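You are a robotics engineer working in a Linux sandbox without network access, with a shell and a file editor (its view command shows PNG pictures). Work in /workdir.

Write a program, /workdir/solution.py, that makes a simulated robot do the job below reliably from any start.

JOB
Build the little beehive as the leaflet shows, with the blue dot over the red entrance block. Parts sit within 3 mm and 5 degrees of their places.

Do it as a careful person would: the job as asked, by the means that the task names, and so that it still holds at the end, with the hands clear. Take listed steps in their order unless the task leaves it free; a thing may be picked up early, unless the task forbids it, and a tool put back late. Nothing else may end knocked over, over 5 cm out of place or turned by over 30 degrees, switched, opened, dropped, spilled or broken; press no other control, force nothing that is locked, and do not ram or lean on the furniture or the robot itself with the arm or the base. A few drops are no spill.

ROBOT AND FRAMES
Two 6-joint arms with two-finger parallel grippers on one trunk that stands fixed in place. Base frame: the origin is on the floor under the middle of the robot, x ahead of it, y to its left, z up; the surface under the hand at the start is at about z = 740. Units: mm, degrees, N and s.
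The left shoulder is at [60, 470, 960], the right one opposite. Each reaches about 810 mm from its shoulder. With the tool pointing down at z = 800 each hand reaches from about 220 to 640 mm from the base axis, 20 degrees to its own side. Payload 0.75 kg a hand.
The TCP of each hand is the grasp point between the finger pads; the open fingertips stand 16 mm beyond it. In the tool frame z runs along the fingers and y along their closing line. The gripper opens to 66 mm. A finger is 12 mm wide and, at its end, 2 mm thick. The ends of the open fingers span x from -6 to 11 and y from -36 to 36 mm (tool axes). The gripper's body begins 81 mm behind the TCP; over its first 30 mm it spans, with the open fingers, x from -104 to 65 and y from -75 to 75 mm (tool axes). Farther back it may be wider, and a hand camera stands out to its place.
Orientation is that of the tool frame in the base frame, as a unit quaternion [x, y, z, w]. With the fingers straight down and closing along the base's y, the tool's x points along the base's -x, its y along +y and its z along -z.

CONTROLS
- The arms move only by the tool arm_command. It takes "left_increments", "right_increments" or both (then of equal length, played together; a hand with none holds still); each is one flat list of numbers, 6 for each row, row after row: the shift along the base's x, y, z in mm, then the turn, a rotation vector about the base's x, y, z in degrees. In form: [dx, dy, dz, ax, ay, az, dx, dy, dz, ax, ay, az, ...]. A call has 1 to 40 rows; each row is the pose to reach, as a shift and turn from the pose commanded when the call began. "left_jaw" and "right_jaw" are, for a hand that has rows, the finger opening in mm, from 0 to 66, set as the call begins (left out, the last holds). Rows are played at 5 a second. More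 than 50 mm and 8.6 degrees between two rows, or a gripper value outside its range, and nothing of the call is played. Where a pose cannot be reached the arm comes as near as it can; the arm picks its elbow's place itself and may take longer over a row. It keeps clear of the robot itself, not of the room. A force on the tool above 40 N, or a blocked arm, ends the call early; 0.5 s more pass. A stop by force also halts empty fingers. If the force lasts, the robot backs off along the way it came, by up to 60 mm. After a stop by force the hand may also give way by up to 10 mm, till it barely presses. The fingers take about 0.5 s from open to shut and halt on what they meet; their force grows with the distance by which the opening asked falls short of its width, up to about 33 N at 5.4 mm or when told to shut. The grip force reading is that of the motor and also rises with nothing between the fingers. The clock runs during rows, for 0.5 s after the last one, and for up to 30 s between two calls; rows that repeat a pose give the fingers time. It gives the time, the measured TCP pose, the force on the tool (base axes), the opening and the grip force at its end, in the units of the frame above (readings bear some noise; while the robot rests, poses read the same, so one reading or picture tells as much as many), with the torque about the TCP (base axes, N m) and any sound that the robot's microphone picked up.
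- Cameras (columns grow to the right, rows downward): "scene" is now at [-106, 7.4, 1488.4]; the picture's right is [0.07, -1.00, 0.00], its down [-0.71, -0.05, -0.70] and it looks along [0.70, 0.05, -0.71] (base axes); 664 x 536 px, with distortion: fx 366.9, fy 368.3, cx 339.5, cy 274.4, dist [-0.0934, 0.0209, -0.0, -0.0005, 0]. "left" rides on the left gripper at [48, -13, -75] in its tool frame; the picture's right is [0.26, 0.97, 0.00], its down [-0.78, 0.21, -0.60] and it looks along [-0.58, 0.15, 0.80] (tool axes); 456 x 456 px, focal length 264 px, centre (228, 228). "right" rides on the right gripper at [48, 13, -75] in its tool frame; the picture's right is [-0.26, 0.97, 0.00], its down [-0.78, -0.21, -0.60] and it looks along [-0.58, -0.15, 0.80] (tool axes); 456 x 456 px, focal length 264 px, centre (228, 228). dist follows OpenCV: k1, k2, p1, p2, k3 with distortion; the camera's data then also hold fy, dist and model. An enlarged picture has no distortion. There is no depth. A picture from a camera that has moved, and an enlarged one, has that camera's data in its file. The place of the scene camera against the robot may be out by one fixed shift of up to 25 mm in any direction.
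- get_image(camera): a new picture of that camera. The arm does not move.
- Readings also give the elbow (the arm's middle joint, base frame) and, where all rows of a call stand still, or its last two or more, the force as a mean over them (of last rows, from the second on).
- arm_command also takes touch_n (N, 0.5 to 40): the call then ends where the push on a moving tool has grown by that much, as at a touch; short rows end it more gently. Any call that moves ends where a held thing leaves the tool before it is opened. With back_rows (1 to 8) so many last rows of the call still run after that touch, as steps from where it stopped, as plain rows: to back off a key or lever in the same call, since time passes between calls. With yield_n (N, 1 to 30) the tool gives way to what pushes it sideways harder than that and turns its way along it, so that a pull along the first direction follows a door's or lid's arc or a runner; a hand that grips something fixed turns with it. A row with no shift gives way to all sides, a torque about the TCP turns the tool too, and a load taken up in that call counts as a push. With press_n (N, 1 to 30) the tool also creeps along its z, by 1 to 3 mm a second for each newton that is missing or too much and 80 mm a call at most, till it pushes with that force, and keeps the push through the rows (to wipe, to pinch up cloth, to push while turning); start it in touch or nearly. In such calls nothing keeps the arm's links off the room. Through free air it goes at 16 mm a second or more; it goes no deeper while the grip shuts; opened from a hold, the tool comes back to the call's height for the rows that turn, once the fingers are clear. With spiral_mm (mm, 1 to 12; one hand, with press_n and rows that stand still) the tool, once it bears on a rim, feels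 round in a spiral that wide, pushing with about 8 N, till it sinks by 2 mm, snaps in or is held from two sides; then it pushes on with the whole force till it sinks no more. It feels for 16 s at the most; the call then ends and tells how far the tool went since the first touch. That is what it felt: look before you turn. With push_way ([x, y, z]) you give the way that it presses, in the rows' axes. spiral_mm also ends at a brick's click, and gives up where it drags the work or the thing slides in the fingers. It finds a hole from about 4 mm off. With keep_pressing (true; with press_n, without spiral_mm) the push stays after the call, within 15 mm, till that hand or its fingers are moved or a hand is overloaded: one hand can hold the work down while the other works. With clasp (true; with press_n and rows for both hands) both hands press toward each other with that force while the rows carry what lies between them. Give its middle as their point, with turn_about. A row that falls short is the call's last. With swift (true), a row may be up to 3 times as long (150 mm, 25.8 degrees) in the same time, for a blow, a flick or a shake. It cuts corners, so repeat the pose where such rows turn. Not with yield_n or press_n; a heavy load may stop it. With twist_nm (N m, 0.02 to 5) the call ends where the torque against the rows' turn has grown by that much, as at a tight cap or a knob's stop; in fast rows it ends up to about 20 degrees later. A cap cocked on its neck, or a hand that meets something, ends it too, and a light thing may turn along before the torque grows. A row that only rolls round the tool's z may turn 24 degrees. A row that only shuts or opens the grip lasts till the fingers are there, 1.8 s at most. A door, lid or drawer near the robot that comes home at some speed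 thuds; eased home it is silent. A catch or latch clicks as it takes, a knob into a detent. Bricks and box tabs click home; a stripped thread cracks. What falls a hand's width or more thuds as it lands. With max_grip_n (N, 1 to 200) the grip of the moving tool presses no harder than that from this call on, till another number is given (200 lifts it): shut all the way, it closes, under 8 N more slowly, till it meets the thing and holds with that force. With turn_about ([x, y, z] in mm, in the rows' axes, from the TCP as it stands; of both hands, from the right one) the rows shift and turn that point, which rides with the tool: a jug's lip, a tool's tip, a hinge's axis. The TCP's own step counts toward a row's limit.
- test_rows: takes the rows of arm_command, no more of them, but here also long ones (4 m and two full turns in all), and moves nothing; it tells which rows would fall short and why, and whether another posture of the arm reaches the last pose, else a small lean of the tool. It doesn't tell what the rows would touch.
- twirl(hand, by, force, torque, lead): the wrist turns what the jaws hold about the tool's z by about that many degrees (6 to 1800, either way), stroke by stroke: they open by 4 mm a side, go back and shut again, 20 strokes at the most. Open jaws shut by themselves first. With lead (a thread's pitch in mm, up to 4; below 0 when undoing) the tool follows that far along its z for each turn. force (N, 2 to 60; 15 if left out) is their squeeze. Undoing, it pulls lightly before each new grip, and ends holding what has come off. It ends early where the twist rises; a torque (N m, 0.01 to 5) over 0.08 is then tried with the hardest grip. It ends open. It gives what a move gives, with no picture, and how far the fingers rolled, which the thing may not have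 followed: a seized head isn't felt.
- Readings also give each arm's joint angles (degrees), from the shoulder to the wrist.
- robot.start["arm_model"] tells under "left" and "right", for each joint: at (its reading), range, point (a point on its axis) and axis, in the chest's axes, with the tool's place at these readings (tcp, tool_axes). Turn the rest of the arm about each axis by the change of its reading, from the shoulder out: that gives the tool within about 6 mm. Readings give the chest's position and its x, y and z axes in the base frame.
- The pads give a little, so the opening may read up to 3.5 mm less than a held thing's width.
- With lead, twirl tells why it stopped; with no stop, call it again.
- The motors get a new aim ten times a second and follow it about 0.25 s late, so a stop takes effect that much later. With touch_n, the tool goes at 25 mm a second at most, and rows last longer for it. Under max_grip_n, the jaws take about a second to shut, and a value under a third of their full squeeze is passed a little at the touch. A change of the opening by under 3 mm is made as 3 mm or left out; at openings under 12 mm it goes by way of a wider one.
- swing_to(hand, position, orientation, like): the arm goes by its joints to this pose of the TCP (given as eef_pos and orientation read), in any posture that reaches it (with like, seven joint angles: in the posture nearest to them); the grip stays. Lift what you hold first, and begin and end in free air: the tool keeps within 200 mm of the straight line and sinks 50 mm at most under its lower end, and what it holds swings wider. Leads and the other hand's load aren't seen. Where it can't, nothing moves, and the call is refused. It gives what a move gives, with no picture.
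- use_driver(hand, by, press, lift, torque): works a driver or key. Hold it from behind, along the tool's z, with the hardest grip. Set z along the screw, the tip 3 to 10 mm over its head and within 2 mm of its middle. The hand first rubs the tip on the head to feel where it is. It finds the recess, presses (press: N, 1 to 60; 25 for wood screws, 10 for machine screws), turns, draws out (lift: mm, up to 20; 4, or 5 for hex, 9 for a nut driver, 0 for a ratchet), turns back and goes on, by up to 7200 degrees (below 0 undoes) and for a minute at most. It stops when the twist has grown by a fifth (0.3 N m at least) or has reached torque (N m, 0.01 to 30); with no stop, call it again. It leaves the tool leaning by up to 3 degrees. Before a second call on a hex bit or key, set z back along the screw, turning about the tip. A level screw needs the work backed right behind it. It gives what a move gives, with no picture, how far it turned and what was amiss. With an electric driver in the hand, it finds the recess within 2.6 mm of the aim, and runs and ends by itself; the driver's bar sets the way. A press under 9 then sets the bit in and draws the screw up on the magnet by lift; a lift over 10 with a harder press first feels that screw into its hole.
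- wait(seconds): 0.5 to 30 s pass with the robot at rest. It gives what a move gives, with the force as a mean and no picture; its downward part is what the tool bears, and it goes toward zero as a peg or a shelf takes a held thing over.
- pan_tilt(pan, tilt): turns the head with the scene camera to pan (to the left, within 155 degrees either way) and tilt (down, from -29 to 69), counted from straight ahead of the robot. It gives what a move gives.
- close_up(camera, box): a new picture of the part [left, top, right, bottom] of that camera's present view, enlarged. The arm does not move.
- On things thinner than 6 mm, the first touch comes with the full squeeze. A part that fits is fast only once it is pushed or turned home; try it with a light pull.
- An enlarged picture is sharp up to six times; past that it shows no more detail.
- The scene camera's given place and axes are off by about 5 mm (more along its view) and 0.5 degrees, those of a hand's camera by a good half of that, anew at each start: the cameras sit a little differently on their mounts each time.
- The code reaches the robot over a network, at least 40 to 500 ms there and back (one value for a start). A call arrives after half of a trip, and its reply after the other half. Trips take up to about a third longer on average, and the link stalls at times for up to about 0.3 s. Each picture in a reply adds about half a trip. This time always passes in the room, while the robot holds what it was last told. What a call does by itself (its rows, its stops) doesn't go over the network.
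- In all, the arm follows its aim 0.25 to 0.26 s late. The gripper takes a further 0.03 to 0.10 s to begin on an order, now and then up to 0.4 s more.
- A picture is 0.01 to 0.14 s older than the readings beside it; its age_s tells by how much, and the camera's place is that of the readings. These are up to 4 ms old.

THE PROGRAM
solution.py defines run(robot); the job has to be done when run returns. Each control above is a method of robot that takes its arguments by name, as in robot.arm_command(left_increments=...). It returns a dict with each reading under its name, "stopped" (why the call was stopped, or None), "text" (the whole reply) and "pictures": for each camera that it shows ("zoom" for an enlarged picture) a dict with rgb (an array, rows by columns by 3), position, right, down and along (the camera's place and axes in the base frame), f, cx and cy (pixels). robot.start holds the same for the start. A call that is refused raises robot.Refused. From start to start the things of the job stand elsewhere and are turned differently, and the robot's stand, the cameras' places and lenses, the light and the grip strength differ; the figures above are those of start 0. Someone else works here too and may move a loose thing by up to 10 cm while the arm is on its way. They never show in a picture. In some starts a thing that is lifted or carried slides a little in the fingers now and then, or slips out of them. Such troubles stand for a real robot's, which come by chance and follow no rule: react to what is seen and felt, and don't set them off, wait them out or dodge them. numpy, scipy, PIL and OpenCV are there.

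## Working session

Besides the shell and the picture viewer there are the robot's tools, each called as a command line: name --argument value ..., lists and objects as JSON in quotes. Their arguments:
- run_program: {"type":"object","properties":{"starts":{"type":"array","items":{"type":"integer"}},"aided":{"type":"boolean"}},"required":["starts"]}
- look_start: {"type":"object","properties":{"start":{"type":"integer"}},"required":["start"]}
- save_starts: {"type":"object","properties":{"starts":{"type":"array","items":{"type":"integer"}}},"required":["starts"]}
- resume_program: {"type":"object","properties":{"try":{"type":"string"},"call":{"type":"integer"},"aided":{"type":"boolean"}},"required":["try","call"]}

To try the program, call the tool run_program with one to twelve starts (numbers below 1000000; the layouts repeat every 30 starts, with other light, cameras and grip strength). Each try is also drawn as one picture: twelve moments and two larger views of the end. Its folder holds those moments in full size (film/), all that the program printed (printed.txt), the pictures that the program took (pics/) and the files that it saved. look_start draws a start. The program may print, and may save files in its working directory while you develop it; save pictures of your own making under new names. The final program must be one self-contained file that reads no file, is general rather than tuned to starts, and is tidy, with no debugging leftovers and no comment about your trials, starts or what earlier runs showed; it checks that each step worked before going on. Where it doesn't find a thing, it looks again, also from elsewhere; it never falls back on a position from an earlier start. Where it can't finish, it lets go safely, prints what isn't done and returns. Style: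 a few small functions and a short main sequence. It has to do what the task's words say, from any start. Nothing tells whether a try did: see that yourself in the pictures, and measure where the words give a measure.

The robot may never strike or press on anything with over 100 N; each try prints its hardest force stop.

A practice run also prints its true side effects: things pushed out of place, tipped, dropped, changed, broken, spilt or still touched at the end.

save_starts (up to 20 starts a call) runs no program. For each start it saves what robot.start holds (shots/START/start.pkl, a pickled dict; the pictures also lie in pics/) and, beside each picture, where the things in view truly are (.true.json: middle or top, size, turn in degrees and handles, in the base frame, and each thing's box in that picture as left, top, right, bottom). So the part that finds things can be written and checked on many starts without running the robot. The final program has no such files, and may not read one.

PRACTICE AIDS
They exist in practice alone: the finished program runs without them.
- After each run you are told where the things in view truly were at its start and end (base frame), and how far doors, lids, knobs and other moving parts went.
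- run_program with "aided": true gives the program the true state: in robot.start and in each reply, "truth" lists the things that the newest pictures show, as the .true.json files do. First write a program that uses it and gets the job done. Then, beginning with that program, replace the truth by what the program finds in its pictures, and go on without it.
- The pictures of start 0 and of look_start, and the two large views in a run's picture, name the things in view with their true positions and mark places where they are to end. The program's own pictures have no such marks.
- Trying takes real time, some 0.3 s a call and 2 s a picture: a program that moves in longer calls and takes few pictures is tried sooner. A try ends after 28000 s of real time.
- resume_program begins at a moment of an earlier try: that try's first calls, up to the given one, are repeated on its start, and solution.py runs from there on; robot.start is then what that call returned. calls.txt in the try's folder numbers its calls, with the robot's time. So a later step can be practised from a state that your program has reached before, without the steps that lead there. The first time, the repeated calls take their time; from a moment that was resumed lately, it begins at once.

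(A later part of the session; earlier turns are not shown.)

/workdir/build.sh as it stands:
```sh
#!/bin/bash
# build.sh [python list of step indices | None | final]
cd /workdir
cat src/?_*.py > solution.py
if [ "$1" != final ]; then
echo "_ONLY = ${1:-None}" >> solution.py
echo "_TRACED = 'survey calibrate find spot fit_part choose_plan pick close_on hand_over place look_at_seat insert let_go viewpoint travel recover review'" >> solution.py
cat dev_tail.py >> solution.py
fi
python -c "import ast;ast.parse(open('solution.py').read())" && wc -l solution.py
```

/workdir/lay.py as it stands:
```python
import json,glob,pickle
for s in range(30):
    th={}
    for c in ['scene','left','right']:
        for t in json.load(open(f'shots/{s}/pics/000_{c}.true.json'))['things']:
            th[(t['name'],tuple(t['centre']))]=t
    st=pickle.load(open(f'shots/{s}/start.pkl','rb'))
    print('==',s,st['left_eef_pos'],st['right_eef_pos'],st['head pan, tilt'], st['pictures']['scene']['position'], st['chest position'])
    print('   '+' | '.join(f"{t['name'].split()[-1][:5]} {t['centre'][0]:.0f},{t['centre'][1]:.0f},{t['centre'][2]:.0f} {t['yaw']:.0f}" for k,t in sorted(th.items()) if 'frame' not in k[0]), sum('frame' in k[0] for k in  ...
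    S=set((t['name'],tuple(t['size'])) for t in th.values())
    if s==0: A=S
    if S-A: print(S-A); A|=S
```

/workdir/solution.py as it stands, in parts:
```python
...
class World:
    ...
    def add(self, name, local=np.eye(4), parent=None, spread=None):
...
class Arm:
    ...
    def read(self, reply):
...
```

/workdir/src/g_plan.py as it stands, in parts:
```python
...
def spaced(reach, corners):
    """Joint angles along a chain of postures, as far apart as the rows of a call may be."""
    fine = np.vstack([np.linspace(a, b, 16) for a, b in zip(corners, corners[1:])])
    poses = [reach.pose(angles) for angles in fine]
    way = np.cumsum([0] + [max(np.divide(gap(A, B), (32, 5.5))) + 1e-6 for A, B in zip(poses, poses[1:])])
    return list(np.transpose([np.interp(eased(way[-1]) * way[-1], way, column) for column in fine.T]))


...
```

```bash
cd /workdir && cat dev_tail.py tplan.py lg.sh ov.py dv.py; python lay.py | head -70
```

```text
# ================================================================ development only
import time as _time, pickle as _pickle, traceback as _tb, os as _os, functools as _ft
np.set_printoptions(precision=1, suppress=True, linewidth=200)
_S = dict(depth=0, n=0, truth=[], rig=None, t=0, pic=0, log=None, shots=0)
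def _log(*a):
    if _S['log'] is None: _S['log'] = open(_DIR + 'log.txt', 'w', buffering=1)
    print(f"{_S['n']:4d} {_S['t']:5.0f} " + ' ' * _S['depth'] + ' '.join(str(x) for x in a), file=_S['log'])
_DIR = ''
class _Robot:
    def __init__(s, r):
        s.r, s.start, s.Refused, s.rec = r, r.start, r.Refused, []
        s.rec.append(('start', {}, r.start))
    def __getattr__(s, name):
        def call(**kw):
            try: reply = getattr(s.r, name)(**kw)
            except s.Refused as e:
                _log('REFUSED', name, e); s.rec.append((name, kw, str(e))); raise
            _S['n'] += 1; _S['t'] = reply.get('time', _S['t'])
            if reply.get('truth') and reply.get('pictures'): _S['truth'] = reply['truth']
            keep = {k: v for k, v in reply.items() if k not in ('pictures', 'text')}
            if reply.get('pictures'):
                keep['pictures'] = {k: dict(p, rgb=None, sum=int(p['rgb'].sum())) for k, p in reply['pictures'].items()}
                for p in reply['pictures'].values(): p['n'] = _S['n']
            s.rec.append((name, kw, keep))
            if name == 'arm_command':
                for h in ('left', 'right'):
                    if h + '_increments' in kw:
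                        r = np.reshape(kw[h + '_increments'], (-1, 6))
                        extra = {k: v for k, v in kw.items() if 'increments' not in k}
                        _log('.', h[0], len(r), r[-1], extra or '', 'at', reply[h + '_eef_pos'], 'F', reply[h + '_contact_force'], 'op', reply[h + '_opening'], reply[h + '_finger_force'],
                             reply['stopped'] or '', *[f'{k}={v}' for k, v in reply.items() if 'sound' in k or 'heard' in k])
            elif name != 'close_up': _log('.', name, reply.get('stopped') or '')
            new = set(reply) - _S.setdefault('keys', set(s.start) | {'truth'})
            new = {k for k in new if 'times' not in k and 'allow' not in k and 'mean' not in k}
            if new: _S['keys'] |= new; _log('NEWKEYS', {k: reply[k] for k in new})
            return reply
        return call
def _p(T):
    return f"{T[:3,3]} {Rotation.from_matrix(T[:3,:3]).as_euler('xyz',degrees=True)}"
def _name(x):
    if isinstance(x, (Body, Arm, Camera)): return x.name
    if isinstance(x, (int, float, np.floating)): return f'{x:.2f}'
    if isinstance(x, str): return x
    if isinstance(x, Grasp): return f'G({x.width},{apply(x.local@PAD,(0,0,0))},tilt {np.degrees(np.arcsin(x.local[2,0])):.0f},side {np.degrees(np.arcsin(x.local[2,1])):.0f})'
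    if isinstance(x, Visit): return f'V({x.reach.arm.name} {x.cost:.1f} {_name(x.grasp)})'
    if isinstance(x, Plan): return f'P({x.cost:.1f} {_name(x.take)} {"-" if x.meeting is None else _p(x.meeting)} {_name(x.leave)} {_p(x.leave.place)})'
    return ''
def _trace(fn):
    @_ft.wraps(fn)
    def w(*a, **k):
        _log('>', fn.__name__, *filter(None, map(_name, a))); _S['depth'] += 1; t = _time.process_time()
        try: r = fn(*a, **k)
        except Exception as e:
            _log('!', fn.__name__, repr(e)); raise
        finally: _S['depth'] -= 1
        if _name(r) or _time.process_time() - t > 5: _log('<', fn.__name__, _name(r), f'cpu {_time.process_time()-t:.1f}')
        return r
    return w
_View_init = View.__init__
def _vi(s, picture, camera):
    _View_init(s, picture, camera); s.n = picture.get('n', 0)
View.__init__ = _vi
def _shot(world, views, bodies, tag):
    if not views: return
    _S.setdefault('snaps', []).append(dict(n=_S['n'], views=[(v.n, v.camera.pose) for v in views], solids=[(b.name, b.pose) for b in world.solids]))
def _true(body):
    c = [t for t in (_S['truth']['things'] if isinstance(_S['truth'], dict) else _S['truth']) if t['name'].endswith(body.name)]
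    if not c: return ''
    t = min(c, key=lambda t: norm(np.array(t['centre']) - body.middle))
    return f"TRUE d={np.array(t['centre'])-body.middle} yaw {t['yaw']} tilt {t['tilt']} z {t['foot_top_z']}"
def _seen(fn):
    def w(world, views, body, *a, **k):
        before = body.pose; r = fn(world, views, body, *a, **k)
        views = views if isinstance(views, list) else [views]
        _log('=', fn.__name__, body.name, f'{r:.2f}', [round(float(support(edges_of(world, [v], world.riders(body)))), 2) for v in views], _p(body.pose), 'd', twist(inv(before) @ body.pose), _true(body))
        _shot(world, views, [b for b in world.solids if b.shape.materials[0] != ROBOT or 'finger' in b.name], fn.__name__)
        return r
    return w
for _n in _TRACED.split():
    if _n in globals(): globals()[_n] = _trace(globals()[_n])
track, best_fit = _seen(track), _seen(best_fit)
_fit = fit
def fit(world, views, bodies):
    import sys
    r = _fit(world, views, bodies)
    if sys._getframe(1).f_code.co_name not in ('track', 'best_fit'):
        _log('= fit', len(bodies), f'{r:.2f}'); _shot(world, views, [b for b in world.solids if b.shape.materials[0] != ROBOT or 'finger' in b.name], 'fit')
    return r
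_settle = Arm.settle
def _st(s, T, *a, **k):
    _settle(s, T, *a, **k); _log('settled', twist(inv(T) @ s.hand.pose).round(2).tolist(), 'q', s.angles)
Arm.settle = _st
_sink = sink
def sink(arm, seat, offset):
    a = twist(inv(seat.pose()) @ arm.load.pose); r = _sink(arm, seat, offset)
    _log('SINK', arm.load.name, bool(r), offset, 'from', a, 'to', twist(inv(seat.pose()) @ arm.load.pose)); return r
_is_seated = is_seated
def is_seated(part, seats):
    m = move(*part.shape.middle); r = _is_seated(part, seats)
    _log('SEATED', part.name, r, min((twist(inv(s.pose() @ m) @ part.pose @ m) for s in seats), key=norm), _true(part)); return r
_Rig_init = Rig.__init__
def _ri(s, robot):
    _S['rig'] = s; _Rig_init(s, robot)
Rig.__init__ = _ri
_steps = leaflet_steps
def leaflet_steps(rig):
    return [s for k, s in enumerate(_steps(rig)) if _ONLY is None or k in _ONLY]
_run = run
def run(robot):
    r = _Robot(robot); t = _time.process_time()
    try: _run(r)
    except Exception:
        _log(_tb.format_exc()); print(_tb.format_exc()[-400:])
    finally:
        rig = _S['rig']
        if rig and hasattr(rig, 'frames'):
            for arm in rig.arms: _log(arm.name, 'errors', Reach(arm).errors, 'base', twist(inv(arm.nominal) @ arm.base.local), 'sag', arm.sag.round(2).tolist(), 'fric', arm.friction.round(2).tolist())
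            for b in (*rig.things.values(), *rig.frames): _log('END', b.name, _p(b.pose), 'rel', _p(inv(rig.things['floor'].pose) @ b.pose))
        _pickle.dump(r.rec, open(_DIR + 'rec.pkl', 'wb'))
        _pickle.dump(list({s['n']: s for s in _S.get('snaps', [])}.values()), open(_DIR + 'snaps.pkl', 'wb'))
        print('calls', _S['n'], 'time', _S['t'], 'cpu', round(_time.process_time() - t))
exec(open('dv.py').read())
def fake_rig(s):
    st=pickle.load(open(f'shots/{s}/start.pkl','rb')); rig=Rig.__new__(Rig); w=rig.world=World(); rb=type('R',(),dict(start=st))
    rig.arms=[Arm(rb,w,n) for n in ('left','right')]
    w.add('trunk',parent=rig.arms[0].base)
    rig.scene=Camera(rb,'scene',w.add('eye',campose(st['pictures']['scene'])))
    TR=truth(s); names=[n for n,T in TR]
    if 'block' not in names: TR.append(('block',move(205,180,740)@rz(80)))
    B=[w.add(n,T,None,np.zeros(6)) for n,T in TR]; rig.things={b.name:b for b in B}
    rig.frames=sorted([b for b in B if b.name=='frame'],key=lambda b:-b.pose[1,3])
    rig.table=np.uint8((AREA[...,0]>rig.things['board'].pose[0,3]-100))
    return rig
def gdesc(v):
    G=v.grasp.local; return f"{v.reach.arm.name[0]}{np.degrees(np.arcsin(G[2,0])):.0f}/{v.grasp.width:.0f}"+(f'j{v.jaw-v.grasp.width:.0f}' if v.jaw-v.grasp.width<11 else '')
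if __name__=='__main__':
  for s in range(int(sys.argv[1]),30,2):
    rig=fake_rig(s); out=[]; t=time.time()
    for part,seat in leaflet_steps(rig):
        seats=[seat] if part.name=='box' else [seat,seat._replace(local=seat.local@rz(180))]; places=[x.pose() for x in seats]
        for k in range(3):
            try: p=choose_plan(rig,part,places)
            except Trouble: out.append(part.name+' ***'); break
            out.append(f"{part.name[:2]} {p.cost:.1f} {gdesc(p.take)}"+('>'+gdesc(p.leave) if p.meeting is not None else ''))
            if any(T is p.leave.place for T in places): break
            out[-1]+=' STOP'; rig.world.put(part,p.leave.place)
        rig.world.put(part,seat.pose(),seat.on)
    print(s,round(time.time()-t),' | '.join(out),flush=True)
#!/bin/bash
# lg.sh run from to [all]
f=$(ls -d /workdir/runs/*$1)/log.txt
if [ -z "$4" ]; then awk -v a=${2:-0} -v b=${3:-99999} '$1+0>=a && $1+0<=b' $f | grep -v -E 'NEWKEYS|\. [lr] 2 \[|> travel|< sink 1|settled' ; else awk -v a=$2 -v b=$3 '$1+0>=a && $1+0<=b' $f | grep -v NEWKEYS; fi | sed -E 's/ +/ /g; s/\[ /[/g; s/ \]/]/g' | cut -c1-260
exec(open('/workdir/dv.py').read())
def snap_world(s,P):
    w=World(); B=[w.add(n,T,None) for n,T in s['solids']]; V=[]
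    for n,T in s['views']:
        v=View(load(P[n]),w.add('eye',T)); v.n=n; V.append(v)
    return w,V
if __name__=='__main__':
    run=glob.glob('/workdir/runs/*'+sys.argv[1])[0]; S=pickle.load(open(run+'/snaps.pkl','rb')); P=pics_of(sys.argv[1]); ims=[]
    for n in sys.argv[2:]:
        raw=n.endswith('r'); s=min(S,key=lambda s:abs(s['n']-int(n.rstrip('r')))); w,V=snap_world(s,P)
        E=[] if raw else edges_of(w,V,[b for b in w.solids if b.shape.materials[0]!=ROBOT or 'finger' in b.name])
        for v in V:
            im=overlay(v,E); im=cv2.resize(im,None,fx=456/len(im),fy=456/len(im),interpolation=cv2.INTER_AREA)[:456]
            cv2.putText(im,str(v.n),(4,16),0,.5,(255,255,0),1,cv2.LINE_AA); ims.append(im)
    rows=[[]]
    for i in ims:
        if sum(c.shape[1] for c in rows[-1])+i.shape[1]>1600: rows.append([])
        rows[-1].append(i)
    rows=[np.hstack(r) for r in rows]; W=max(r.shape[1] for r in rows)
    Image.fromarray(np.vstack([np.pad(r,((0,0),(0,W-r.shape[1]),(0,0))) for r in rows])).save('/workdir/pics/a.png')
import pickle,json,time,sys,os,glob
os.environ['OMP_NUM_THREADS']='1'; os.environ['OPENBLAS_NUM_THREADS']='1'
from PIL import Image
for f in sorted(glob.glob('/workdir/src/?_*.py')): exec(compile(open(f).read(),f,'exec'))
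np.set_printoptions(precision=2,suppress=True,linewidth=170)
def campose(p):
    T=np.eye(4); T[:3,:3]=Rotation.from_matrix(np.array([p['right'],p['down'],p['along']]).T).as_matrix(); T[:3,3]=p['position']; return T
def truth(s):
    th={}
    for c in ['scene','left','right']:
        for t in json.load(open(f'/workdir/shots/{s%30}/pics/000_{c}.true.json'))['things']: th[(t['name'],tuple(t['centre']))]=t
    out=[]
    for t in th.values():
        n=t['name'].split()[-1]; sh=SHAPES[n]; T=move(*t['centre'])@rz(t['yaw'])@move(*-sh.middle); T[2,3]=t['foot_top_z'][0]
        if n=='screen': T=T@move(-4.3,0,0)@ry(4)
        out.append((n,T))
    return out
def overlay(view,edges,k=1):
    im=cv2.resize(view.rgb,None,fx=k,fy=k,interpolation=cv2.INTER_CUBIC).copy()
    for e in edges:
        if e.view is not view: continue
        off,clear=e.measure(3); sup=clear*np.exp(-.5*(off/np.hypot(.9,.45*e.scale))**2)
        for p,a,s in zip((e.pixels()+.5)*k-.5,e.across,sup):
            t=np.array([-a[1],a[0]])*1.5*k
            cv2.line(im,tuple(((p-t)*16).astype(int).tolist()),tuple(((p+t)*16).astype(int).tolist()),(0,255,255) if s>.4 else (255,0,255),1,cv2.LINE_AA,4)
    return im
def sheet(ims,n,out='/workdir/pics/a.png'):
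    w=max(i.shape[1] for i in ims);h=max(i.shape[0] for i in ims)
    im=np.zeros((h*((len(ims)+n-1)//n),w*n,3),np.uint8)
    for k,i in enumerate(ims): im[h*(k//n):h*(k//n)+i.shape[0],w*(k%n):w*(k%n)+i.shape[1]]=i
    Image.fromarray(im).save(out)
def undist(p):
    K=np.array([[p['f'],0,p['cx']-.5],[0,p['fy'],p['cy']-.5],[0,0,1]]); N=K.copy(); N[1,1]=p['f']
    return dict(p,rgb=cv2.undistort(p['rgb'],K,np.array(p['dist']),None,N))
def pics_of(run):
    run=glob.glob('/workdir/runs/*'+run)[0]; rec=pickle.load(open(run+'/rec.pkl','rb')); fs=sorted((f for f in glob.glob(run+'/pics/*.png') if '/000_' not in f),key=lambda f:int(os.path.basename(f).split('_')[0])); out={}; n=0
    for name,kw,r in rec[1:]:
        if not isinstance(r,dict): continue
        n+=1
        if r.get('pictures') and fs: out[n]=dict(list(r['pictures'].values())[0],file=fs.pop(0),camera=kw['camera'],n=n,truth=r.get('truth'))
    return out
def load(p): return dict(p,rgb=np.array(Image.open(p['file']).convert('RGB')))
== 0 [349.6, 43.7, 993.4] [410.4, -349.6, 1006.5] [4.2, 45.3] [-106.     7.4 1488.4] [-0.0, 0.1, 960.1]
   feede 433,-406,797 -73 | rack 577,-214,755 -98 | board 406,-189,754 -87 | block 620,116,748 123 | box 585,387,795 -92 | floor 481,81,766 -92 | roof 396,354,778 -97 | scree 562,-317,813 -98 5
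== 1 [288.9, -1.0, 1040.5] [378.4, -428.9, 1045.7] [-2.8, 52.6] [-115.2   -4.5 1476. ] [-0.2, 0.1, 960.2]
   feede 441,-469,797 61 | leafl 676,-89,873 -95 | rack 465,-279,755 -91 | board 295,-244,754 -88 | block 253,40,748 88 | box 616,345,795 168 | floor 426,24,766 -177 | roof 363,340,778 -88 | scree 462,-383,813 -91 5
{('beehive leaflet', (420.0, 193.0, 265.0))}
== 2 [331.3, 123.7, 1021.4] [383.6, -161.9, 961.9] [4.7, 53.1] [-116.1    7.5 1475.2] [0.0, 0.1, 959.9]
   feede 486,-375,797 -113 | leafl 739,26,873 -97 | rack 545,-73,755 -98 | board 356,-70,754 -95 | block 327,277,748 -84 | box 594,389,795 -93 | floor 473,167,766 -6 | roof 407,462,778 -89 | scree 531,-176,813 -98 5
== 3 [332.9, 117.2, 1027.8] [332.8, -117.3, 1032.2] [15.7, 61.2] [-130.8   21.5 1463.3] [-0.1, 0.0, 960.1]
   feede 563,-291,797 -68 | rack 558,-99,755 -86 | board 379,-88,754 -84 | block 365,168,748 120 | box 629,487,795 -99 | floor 531,180,766 -102 | roof 433,498,778 -99 | scree 565,-203,813 -86 5
== 4 [305.8, 179.6, 1088.3] [334.7, -111.8, 1022.1] [21.2, 47.8] [-115.5   35.4 1483.9] [-0.2, 0.0, 959.9]
   feede 337,-220,797 77 | rack 502,-63,755 -81 | board 307,-31,754 -89 | block 259,215,748 -76 | box 498,492,795 -86 | floor 438,223,766 -23 | roof 294,514,778 -87 | scree 517,-166,813 -81 5
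== 5 [347.9, 60.3, 1002.9] [393.3, -468.8, 998.1] [9.1, 45.3] [-107.1   15.9 1488.3] [0.0, -0.1, 960.0]
   feede 418,-360,797 -12 | leafl 727,129,873 -81 | rack 524,-171,755 -84 | board 367,-156,754 -80 | block 272,53,748 73 | box 478,408,795 -85 | floor 409,118,766 84 | roof 276,383,778 -82 | scree 536,-274,813 -84 5
== 6 [337.6, 104.7, 1020.6] [369.2, -193.6, 990.3] [7.9, 52.0] [-115.3   12.8 1477. ] [0.0, -0.1, 960.0]
   feede 531,-382,797 106 | rack 548,-134,755 -84 | board 355,-154,754 -98 | block 639,177,748 -56 | box 599,447,795 -81 | floor 391,134,766 -154 | roof 387,463,778 -74 | scree 559,-237,813 -84 5
== 7 [350.7, 24.6, 960.3] [425.6, -414.0, 1087.0] [4.8, 58.2] [-123.5    7.  1467.4] [0.0, -0.1, 960.0]
   feede 322,-422,797 95 | leafl 737,-35,873 -98 | rack 478,-223,755 -97 | board 320,-195,754 -90 | block 277,102,748 -24 | box 570,286,795 -96 | floor 440,42,766 -99 | roof 376,366,778 76 | scree 465,-326,813 -97 5
== 8 [347.0, 60.3, 959.6] [400.8, -289.8, 1069.0] [8.6, 50.5] [-113.3   14.  1479.5] [-0.3, -0.1, 960.1]
   feede 560,-393,797 85 | leafl 736,112,873 -83 | rack 545,-176,755 -68 | board 366,-195,754 -77 | block 286,30,748 -73 | box 499,400,795 -83 | floor 447,111,766 -83 | roof 323,365,778 -79 | scree 583,-273,813 -68 5
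== 9 [325.5, 138.0, 1036.5] [345.8, -234.9, 1070.2] [11.3, 60.7] [-128.8   15.6 1463.9] [0.2, 0.0, 959.9]
   feede 279,-370,797 91 | rack 427,-130,755 -85 | board 257,-120,754 -92 | block 253,49,748 67 | box 578,440,795 167 | floor 452,141,766 -179 | roof 327,411,778 -101 | scree 437,-233,813 -85 5
== 10 [349.3, 40.9, 960.6] [350.2, -312.6, 1024.0] [10.9, 54.6] [-119.5   16.8 1472.9] [-0.1, 0.0, 960.0]
   feede 618,-442,797 -4 | leafl 767,42,873 -91 | rack 561,-227,755 -93 | board 354,-256,754 -93 | block 265,12,748 58 | box 588,410,795 162 | floor 412,44,766 78 | roof 353,331,778 -92 | scree 555,-331,813 -93 5
== 11 [335.8, 108.3, 998.7] [260.1, -127.7, 1082.3] [7.4, 45.6] [-107.1   13.1 1487.7] [-0.0, -0.0, 960.1]
   feede 619,-249,797 -62 | rack 494,-75,755 -93 | board 334,-97,754 -91 | block 306,245,748 43 | box 526,436,795 -89 | floor 483,154,766 2 | roof 340,436,778 -86 | scree 489,-178,813 -93 5
== 12 [337.4, 106.6, 1003.2] [412.1, -247.4, 988.5] [5.0, 53.6] [-116.9    7.9 1474.4] [-0.2, -0.0, 960.1]
   feede 436,-429,797 103 | leafl 741,45,873 -87 | rack 473,-165,755 -87 | board 312,-172,754 -90 | block 564,147,748 -72 | box 493,389,795 -80 | floor 386,86,766 -85 | roof 298,385,778 -94 | scree 479,-269,813 -87 5
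== 13 [307.4, 177.2, 1083.8] [332.9, -116.1, 1015.0] [15.1, 59.9] [-128.6   21.1 1465.1] [0.1, 0.1, 960.0]
   feede 535,-239,797 -124 | rack 457,-30,755 -99 | board 272,-19,754 -104 | block 299,305,748 93 | box 552,524,795 -96 | floor 462,234,766 -100 | roof 376,581,778 84 | scree 441,-133,813 -99 5
== 14 [344.9, 71.3, 986.6] [345.9, -234.7, 1091.3] [4.1, 46.5] [-107.6    7.2 1486.2] [-0.2, 0.1, 960.0]
   feede 318,-346,797 12 | leafl 717,36,873 -89 | rack 460,-197,755 -88 | board 300,-150,754 -98 | block 535,205,748 -27 | box 513,372,795 -96 | floor 371,113,766 -95 | roof 332,421,778 -92 | scree 465,-301,813 -88 5
== 15 [330.8, 125.2, 990.8] [328.9, -126.7, 1035.4] [14.6, 61.9] [-131.7   19.6 1462.2] [0.0, -0.1, 959.9]
   feede 265,-182,797 -178 | leafl 712,241,873 -90 | rack 529,-119,755 -84 | board 377,-93,754 -89 | box 477,443,795 -87 | floor 379,179,766 170 | roof 290,471,778 84 | scree 541,-223,813 -84 5
== 16 [352.1, -1.9, 960.2] [407.5, -320.0, 1041.5] [2.0, 51.2] [-113.3    3.2 1478.3] [0.0, 0.0, 959.8]
   feede 509,-470,797 -21 | leafl 747,86,873 -91 | rack 490,-230,755 -71 | board 298,-233,754 -87 | block 338,161,748 -31 | box 493,388,795 -82 | floor 413,16,766 -178 | roof 312,333,778 -87 | scree 525,-328,813 -71 5
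== 17 [288.4, 13.9, 1047.4] [430.8, -350.4, 1065.5] [2.5, 56.4] [-120.8    3.7 1470.1] [-0.0, -0.1, 960.0]
   feede 288,-442,797 172 | rack 526,-243,755 -73 | board 342,-194,754 -93 | block 273,171,748 -87 | box 572,401,795 -156 | floor 419,70,766 -107 | roof 318,369,778 -91 | scree 555,-343,813 -73 5
== 18 [341.6, 89.7, 1012.4] [401.4, -353.1, 1090.3] [-0.2, 61.8] [-1.2890e+02 -2.0000e-01  1.4623e+03] [-0.0, -0.2, 960.0]
   feede 348,-419,797 -125 | leafl 727,150,873 -93 | rack 461,-193,755 -99 | board 289,-177,754 -92 | block 543,-1,748 -111 | box 516,383,795 -98 | floor 379,95,766 -95 | roof 309,385,778 -91 | scree 446,-295,813 -99 5
== 19 [349.5, 43.8, 980.5] [382.0, -332.1, 1058.9] [2.1, 61.8] [-129.     2.9 1462.3] [0.0, -0.0, 960.0]
   feede 359,-424,797 104 | leafl 707,158,873 -88 | rack 452,-195,755 -78 | board 270,-153,754 -87 | block 225,133,748 -107 | box 478,371,795 -94 | floor 408,107,766 -93 | roof 289,379,778 -92 | scree 473,-297,813 -78 5
== 20 [328.6, 131.9, 1032.3] [385.0, -158.7, 961.1] [14.0, 51.2] [-115.9   22.7 1478.3] [-0.1, -0.0, 960.0]
   feede 427,-264,797 100 | rack 498,-65,755 -115 | board 302,-38,754 -97 | block 273,204,748 56 | box 549,537,795 -92 | floor 423,206,766 -91 | roof 351,506,778 -84 | scree 454,-159,813 -115 5
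== 21 [282.3, 61.7, 1045.9] [349.0, -228.4, 1009.7] [6.7, 48.0] [-109.7   11.5 1483.7] [0.1, -0.2, 960.0]
   feede 335,-318,797 -14 | rack 483,-142,755 -101 | board 304,-104,754 86 | block 497,276,748 -178 | box 560,413,795 -102 | floor 411,130,766 -96 | roof 367,422,778 -100 | scree 464,-244,813 -101 5
== 22 [350.1, 43.0, 1008.5] [351.3, -225.5, 1054.3] [1.7, 45.5] [-106.1    3.  1488.1] [-0.0, -0.0, 960.0]
   feede 389,-380,797 -176 | rack 571,-218,755 -93 | board 388,-188,754 -111 | block 343,109,748 44 | box 734,382,795 -169 | floor 491,65,766 -96 | roof 466,355,778 -86 | scree 565,-322,813 -93 5
== 23 [346.4, 63.2, 1018.9] [308.3, -172.8, 1089.3] [6.0, 47.6] [-109.2   10.2 1484.2] [0.1, -0.1, 960.1]
   feede 340,-323,797 -75 | leafl 757,85,873 -95 | rack 518,-167,755 -94 | board 333,-139,754 -91 | block 297,153,748 81 | box 500,373,795 -89 | floor 460,98,766 -4 | roof 313,408,778 -92 | scree 511,-271,813 -94 5
== 24 [341.8, 85.6, 984.5] [311.5, -167.9, 1071.6] [10.6, 52.8] [-117.    16.9 1475.6] [0.1, 0.1, 959.8]
   feede 503,-371,797 2 | rack 541,-181,755 -86 | board 344,-190,754 -94 | block 308,61,748 155 | box 582,392,795 -95 | floor 495,108,766 -176 | roof 371,376,778 -97 | scree 549,-285,813 -86 5
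== 25 [276.3, 85.6, 1050.0] [414.8, -295.2, 983.9] [-0.7, 59.1] [-1.247e+02 -1.100e+00  1.466e+03] [-0.0, 0.1, 960.0]
   feede 347,-363,797 -78 | rack 532,-191,755 -97 | board 379,-156,754 -96 | block 363,96,748 -96 | box 675,398,795 -98 | floor 506,74,766 -97 | roof 454,353,778 80 | scree 519,-294,813 -97 5
== 26 [351.8, -1.3, 958.9] [347.7, -323.7, 1051.6] [-3.3, 58.7] [-124.3   -4.8 1466.7] [0.2, -0.1, 960.1]
   feede 268,-506,797 -57 | leafl 678,-71,873 -89 | rack 457,-265,755 -93 | board 284,-268,754 -80 | block 256,-49,748 122 | box 505,286,795 -95 | floor 417,2,766 -90 | roof 307,336,778 -89 | scree 453,-369,813 -93 5
== 27 [388.0, 151.9, 962.2] [361.8, -209.0, 1016.1] [10.5, 49.6] [-112.7   17.5 1481. ] [-0.1, 0.1, 959.9]
   feede 426,-287,797 79 | leafl 715,93,873 -95 | rack 483,-87,755 -105 | board 288,-83,754 -98 | block 271,202,748 180 | box 627,482,795 169 | floor 472,146,766 177 | roof 352,486,778 -88 | scree 456,-187,813 -105 5
== 28 [348.6, 54.9, 992.6] [335.0, -250.3, 1051.9] [1.0, 45.4] [-106.     1.9 1488.2] [0.1, -0.0, 960.1]
   feede 526,-367,797 83 | leafl 749,35,873 -93 | rack 490,-187,755 -96 | board 293,-174,754 -97 | block 291,161,748 -87 | box 570,361,795 -88 | floor 454,82,766 -99 | roof 389,366,778 -94 | scree 478,-290,813 -96 5
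== 29 [269.5, 105.6, 1070.8] [321.1, -147.4, 1027.8] [13.0, 48.5] [-112.2   21.8 1482.9] [-0.1, -0.1, 959.9]
   feede 273,130,797 -8 | rack 508,-153,755 -87 | board 349,-117,754 -80 | block 524,250,748 -61 | box 492,430,795 -90 | floor 403,159,766 -87 | roof 292,461,778 -83 | scree 512,-256,813 -87 5
```

View /workdir/start0/pics/000_scene.png

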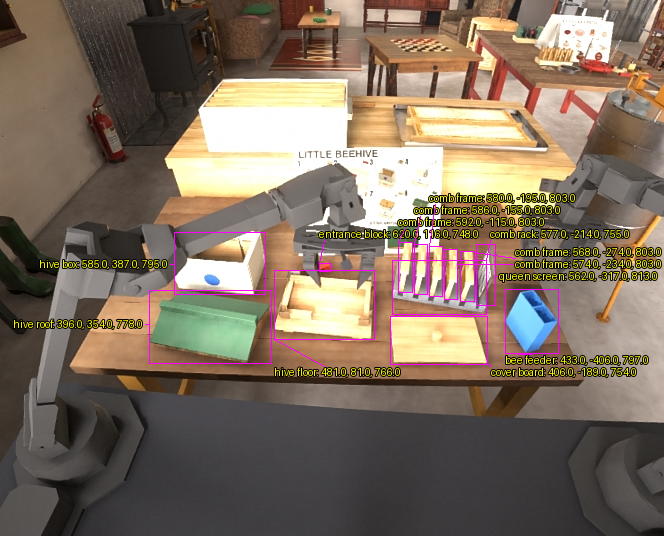

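```bash
cd /workdir && sed -i 's/way = np.cumsum(\[0\] + \[max(np.divide(gap(A, B), (32, 5.5))) + 1e-6/way = np.cumsum([0] + [apart(A, B, 32, 5.5) + 1e-6/' src/g_plan.py && cat > undef.py <<'EOF'
import ast,builtins,sys
src=open('/workdir/solution.py').read(); tree=ast.parse(src)
defined=set(dir(builtins)); used={}
for n in ast.walk(tree):
    if isinstance(n,(ast.FunctionDef,ast.ClassDef)): defined.add(n.name)
    elif isinstance(n,ast.arg): defined.add(n.arg)
    elif isinstance(n,ast.alias): defined.add((n.asname or n.name).split('.')[0])
    elif isinstance(n,ast.ExceptHandler) and n.name: defined.add(n.name)
    elif isinstance(n,ast.Name):
        if isinstance(n.ctx,ast.Store): defined.add(n.id)
        else: used[n.id]=n.lineno
print('undefined',{k:v for k,v in used.items() if k not in defined})
attrs={n.attr for n in ast.walk(tree) if isinstance(n,ast.Attribute) and isinstance(n.ctx,ast.Load)}
top=[n.name for n in ast.walk(tree) if isinstance(n,(ast.FunctionDef,ast.ClassDef))]+[t.id for n in tree.body if isinstance(n,ast.Assign) for x in n.targets for t in ast.walk(x) if isinstance(t,ast.Name)]
print('unused',[t for t in top if t not in used and t not in attrs and not t.startswith('__')])
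EOF
./build.sh final; python undef.py; ./build.sh None
```

```text
1395 solution.py
undefined {}
unused ['run']
1520 solution.py
```

run_program --starts '[2,13]' --aided true

```text
start 2: the program ran to its end; ended at 462 s after 170 calls; force stops 0; side effects: none; picture: runs/011_start2/film.png
truly, at the start (base frame, mm): hive floor middle [473.0, 167.0, 766.0], turned -6.0 degrees; entrance block middle [327.0, 277.0, 748.0], turned -84.0 degrees; hive box middle [594.0, 389.0, 795.0], turned -93.0 degrees; queen screen middle [531.0, -176.0, 813.0], turned -98.0 degrees; bee feeder middle [486.0, -375.0, 797.0], turned -113.0 degrees; comb frame middle [558.0, 26.0, 803.0], turned -98.0 degrees; comb frame middle [553.0, -14.0, 803.0], turned -98.0 degrees; comb frame middle [547.0, -53.0, 803.0], turned -98.0 degrees; comb frame middle [542.0, -93.0, 803.0], turned -98.0 degrees; comb frame middle [537.0, -133.0, 803.0], turned -98.0 degrees; cover board middle [356.0, -70.0, 754.0], turned -95.0 degrees; hive roof middle [407.0, 462.0, 778.0], turned -89.0 degrees; comb rack middle [545.0, -73.0, 755.0], turned -98.0 degrees; beehive leaflet middle [739.0, 26.0, 873.0], turned -97.0 degrees
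truly, at the end (base frame, mm): hive floor middle [473.0, 167.0, 766.0], turned -6.0 degrees; entrance block middle [468.0, 121.0, 772.0], turned 174.0 degrees; hive box middle [474.0, 178.0, 835.0], turned -6.0 degrees; queen screen middle [523.0, 173.0, 825.0], turned -6.0 degrees; bee feeder middle [486.0, -375.0, 797.0], turned -113.0 degrees; comb frame middle [558.0, 26.0, 803.0], turned -98.0 degrees; comb frame middle [553.0, -14.0, 803.0], turned -98.0 degrees; comb frame middle [547.0, -53.0, 803.0], turned -98.0 degrees; comb frame middle [542.0, -93.0, 803.0], turned -98.0 degrees; comb frame middle [537.0, -133.0, 803.0], turned -98.0 degrees; cover board middle [356.0, -70.0, 754.0], turned -95.0 degrees; hive roof middle [407.0, 462.0, 778.0], turned -89.0 degrees
510, in run
    try: _run(r)
         ~~~~^^^
  File "solution.py", line 1393, in run
    fit_part(rig, part, seat)
    ~~~~~~~~^^^^^^^^^^^^^^^^^
  File "solution.py", line 1451, in w
    try: r = fn(*a, **k)
             ~~^^^^^^^^^
  File "solution.py", line 1374, in fit_part
    raise Trouble(f'the {part.name} does not sit in its place')
<run_path>.Trouble: the feeder does not sit in its place

calls 170 time 445.7 cpu 84

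start 13: the program ran to its end; ended at 646 s after 307 calls; force stops 0; side effects: hive frame is still touched; picture: runs/011_start13/film.png
truly, at the start (base frame, mm): hive floor middle [462.0, 234.0, 766.0], turned -100.0 degrees; entrance block middle [299.0, 305.0, 748.0], turned 93.0 degrees; hive box middle [552.0, 524.0, 795.0], turned -96.0 degrees; queen screen middle [441.0, -133.0, 813.0], turned -99.0 degrees; bee feeder middle [535.0, -239.0, 797.0], turned -124.0 degrees; comb frame middle [473.0, 68.0, 803.0], turned -99.0 degrees; comb frame middle [466.0, 29.0, 803.0], turned -99.0 degrees; comb frame middle [460.0, -11.0, 803.0], turned -99.0 degrees; comb frame middle [454.0, -50.0, 803.0], turned -99.0 degrees; comb frame middle [448.0, -90.0, 803.0], turned -99.0 degrees; cover board middle [272.0, -19.0, 754.0], turned -104.0 degrees; hive roof middle [376.0, 581.0, 778.0], turned 84.0 degrees; comb rack middle [457.0, -30.0, 755.0], turned -99.0 degrees
truly, at the end (base frame, mm): hive floor middle [462.0, 234.0, 766.0], turned -100.0 degrees; entrance block middle [416.0, 242.0, 772.0], turned -100.0 degrees; hive box middle [472.0, 232.0, 835.0], turned -100.0 degrees; queen screen middle [463.0, 182.0, 825.0], turned 80.0 degrees; bee feeder middle [460.0, 157.0, 821.0], turned 80.0 degrees; comb frame middle [466.0, 200.0, 837.0], turned -100.0 degrees; comb frame middle [471.0, 228.0, 868.0], turned -100.0 degrees; comb frame middle [460.0, -10.0, 803.0], turned -99.0 degrees; comb frame middle [454.0, -50.0, 803.0], turned -99.0 degrees; comb frame middle [448.0, -89.0, 803.0], turned -99.0 degrees; cover board middle [272.0, -19.0, 754.0], turned -104.0 degrees; hive roof middle [376.0, 581.0, 778.0],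 turned 84.0 degrees; beehive leaflet middle [728.0, 155.0, 873.0], turned -83.0 degrees; comb rack middle [457.0, -30.0, 755.0], turned -99.0 degrees
alg/_linalg.py", line 1862, in svd
    u, s, vh = gufunc(a, signature=signature)
               ~~~~~~^^^^^^^^^^^^^^^^^^^^^^^^
    raise LinAlgError("SVD did not converge")
numpy.linalg.LinAlgError: SVD did not converge

calls 307 time 645.7 cpu 98
```

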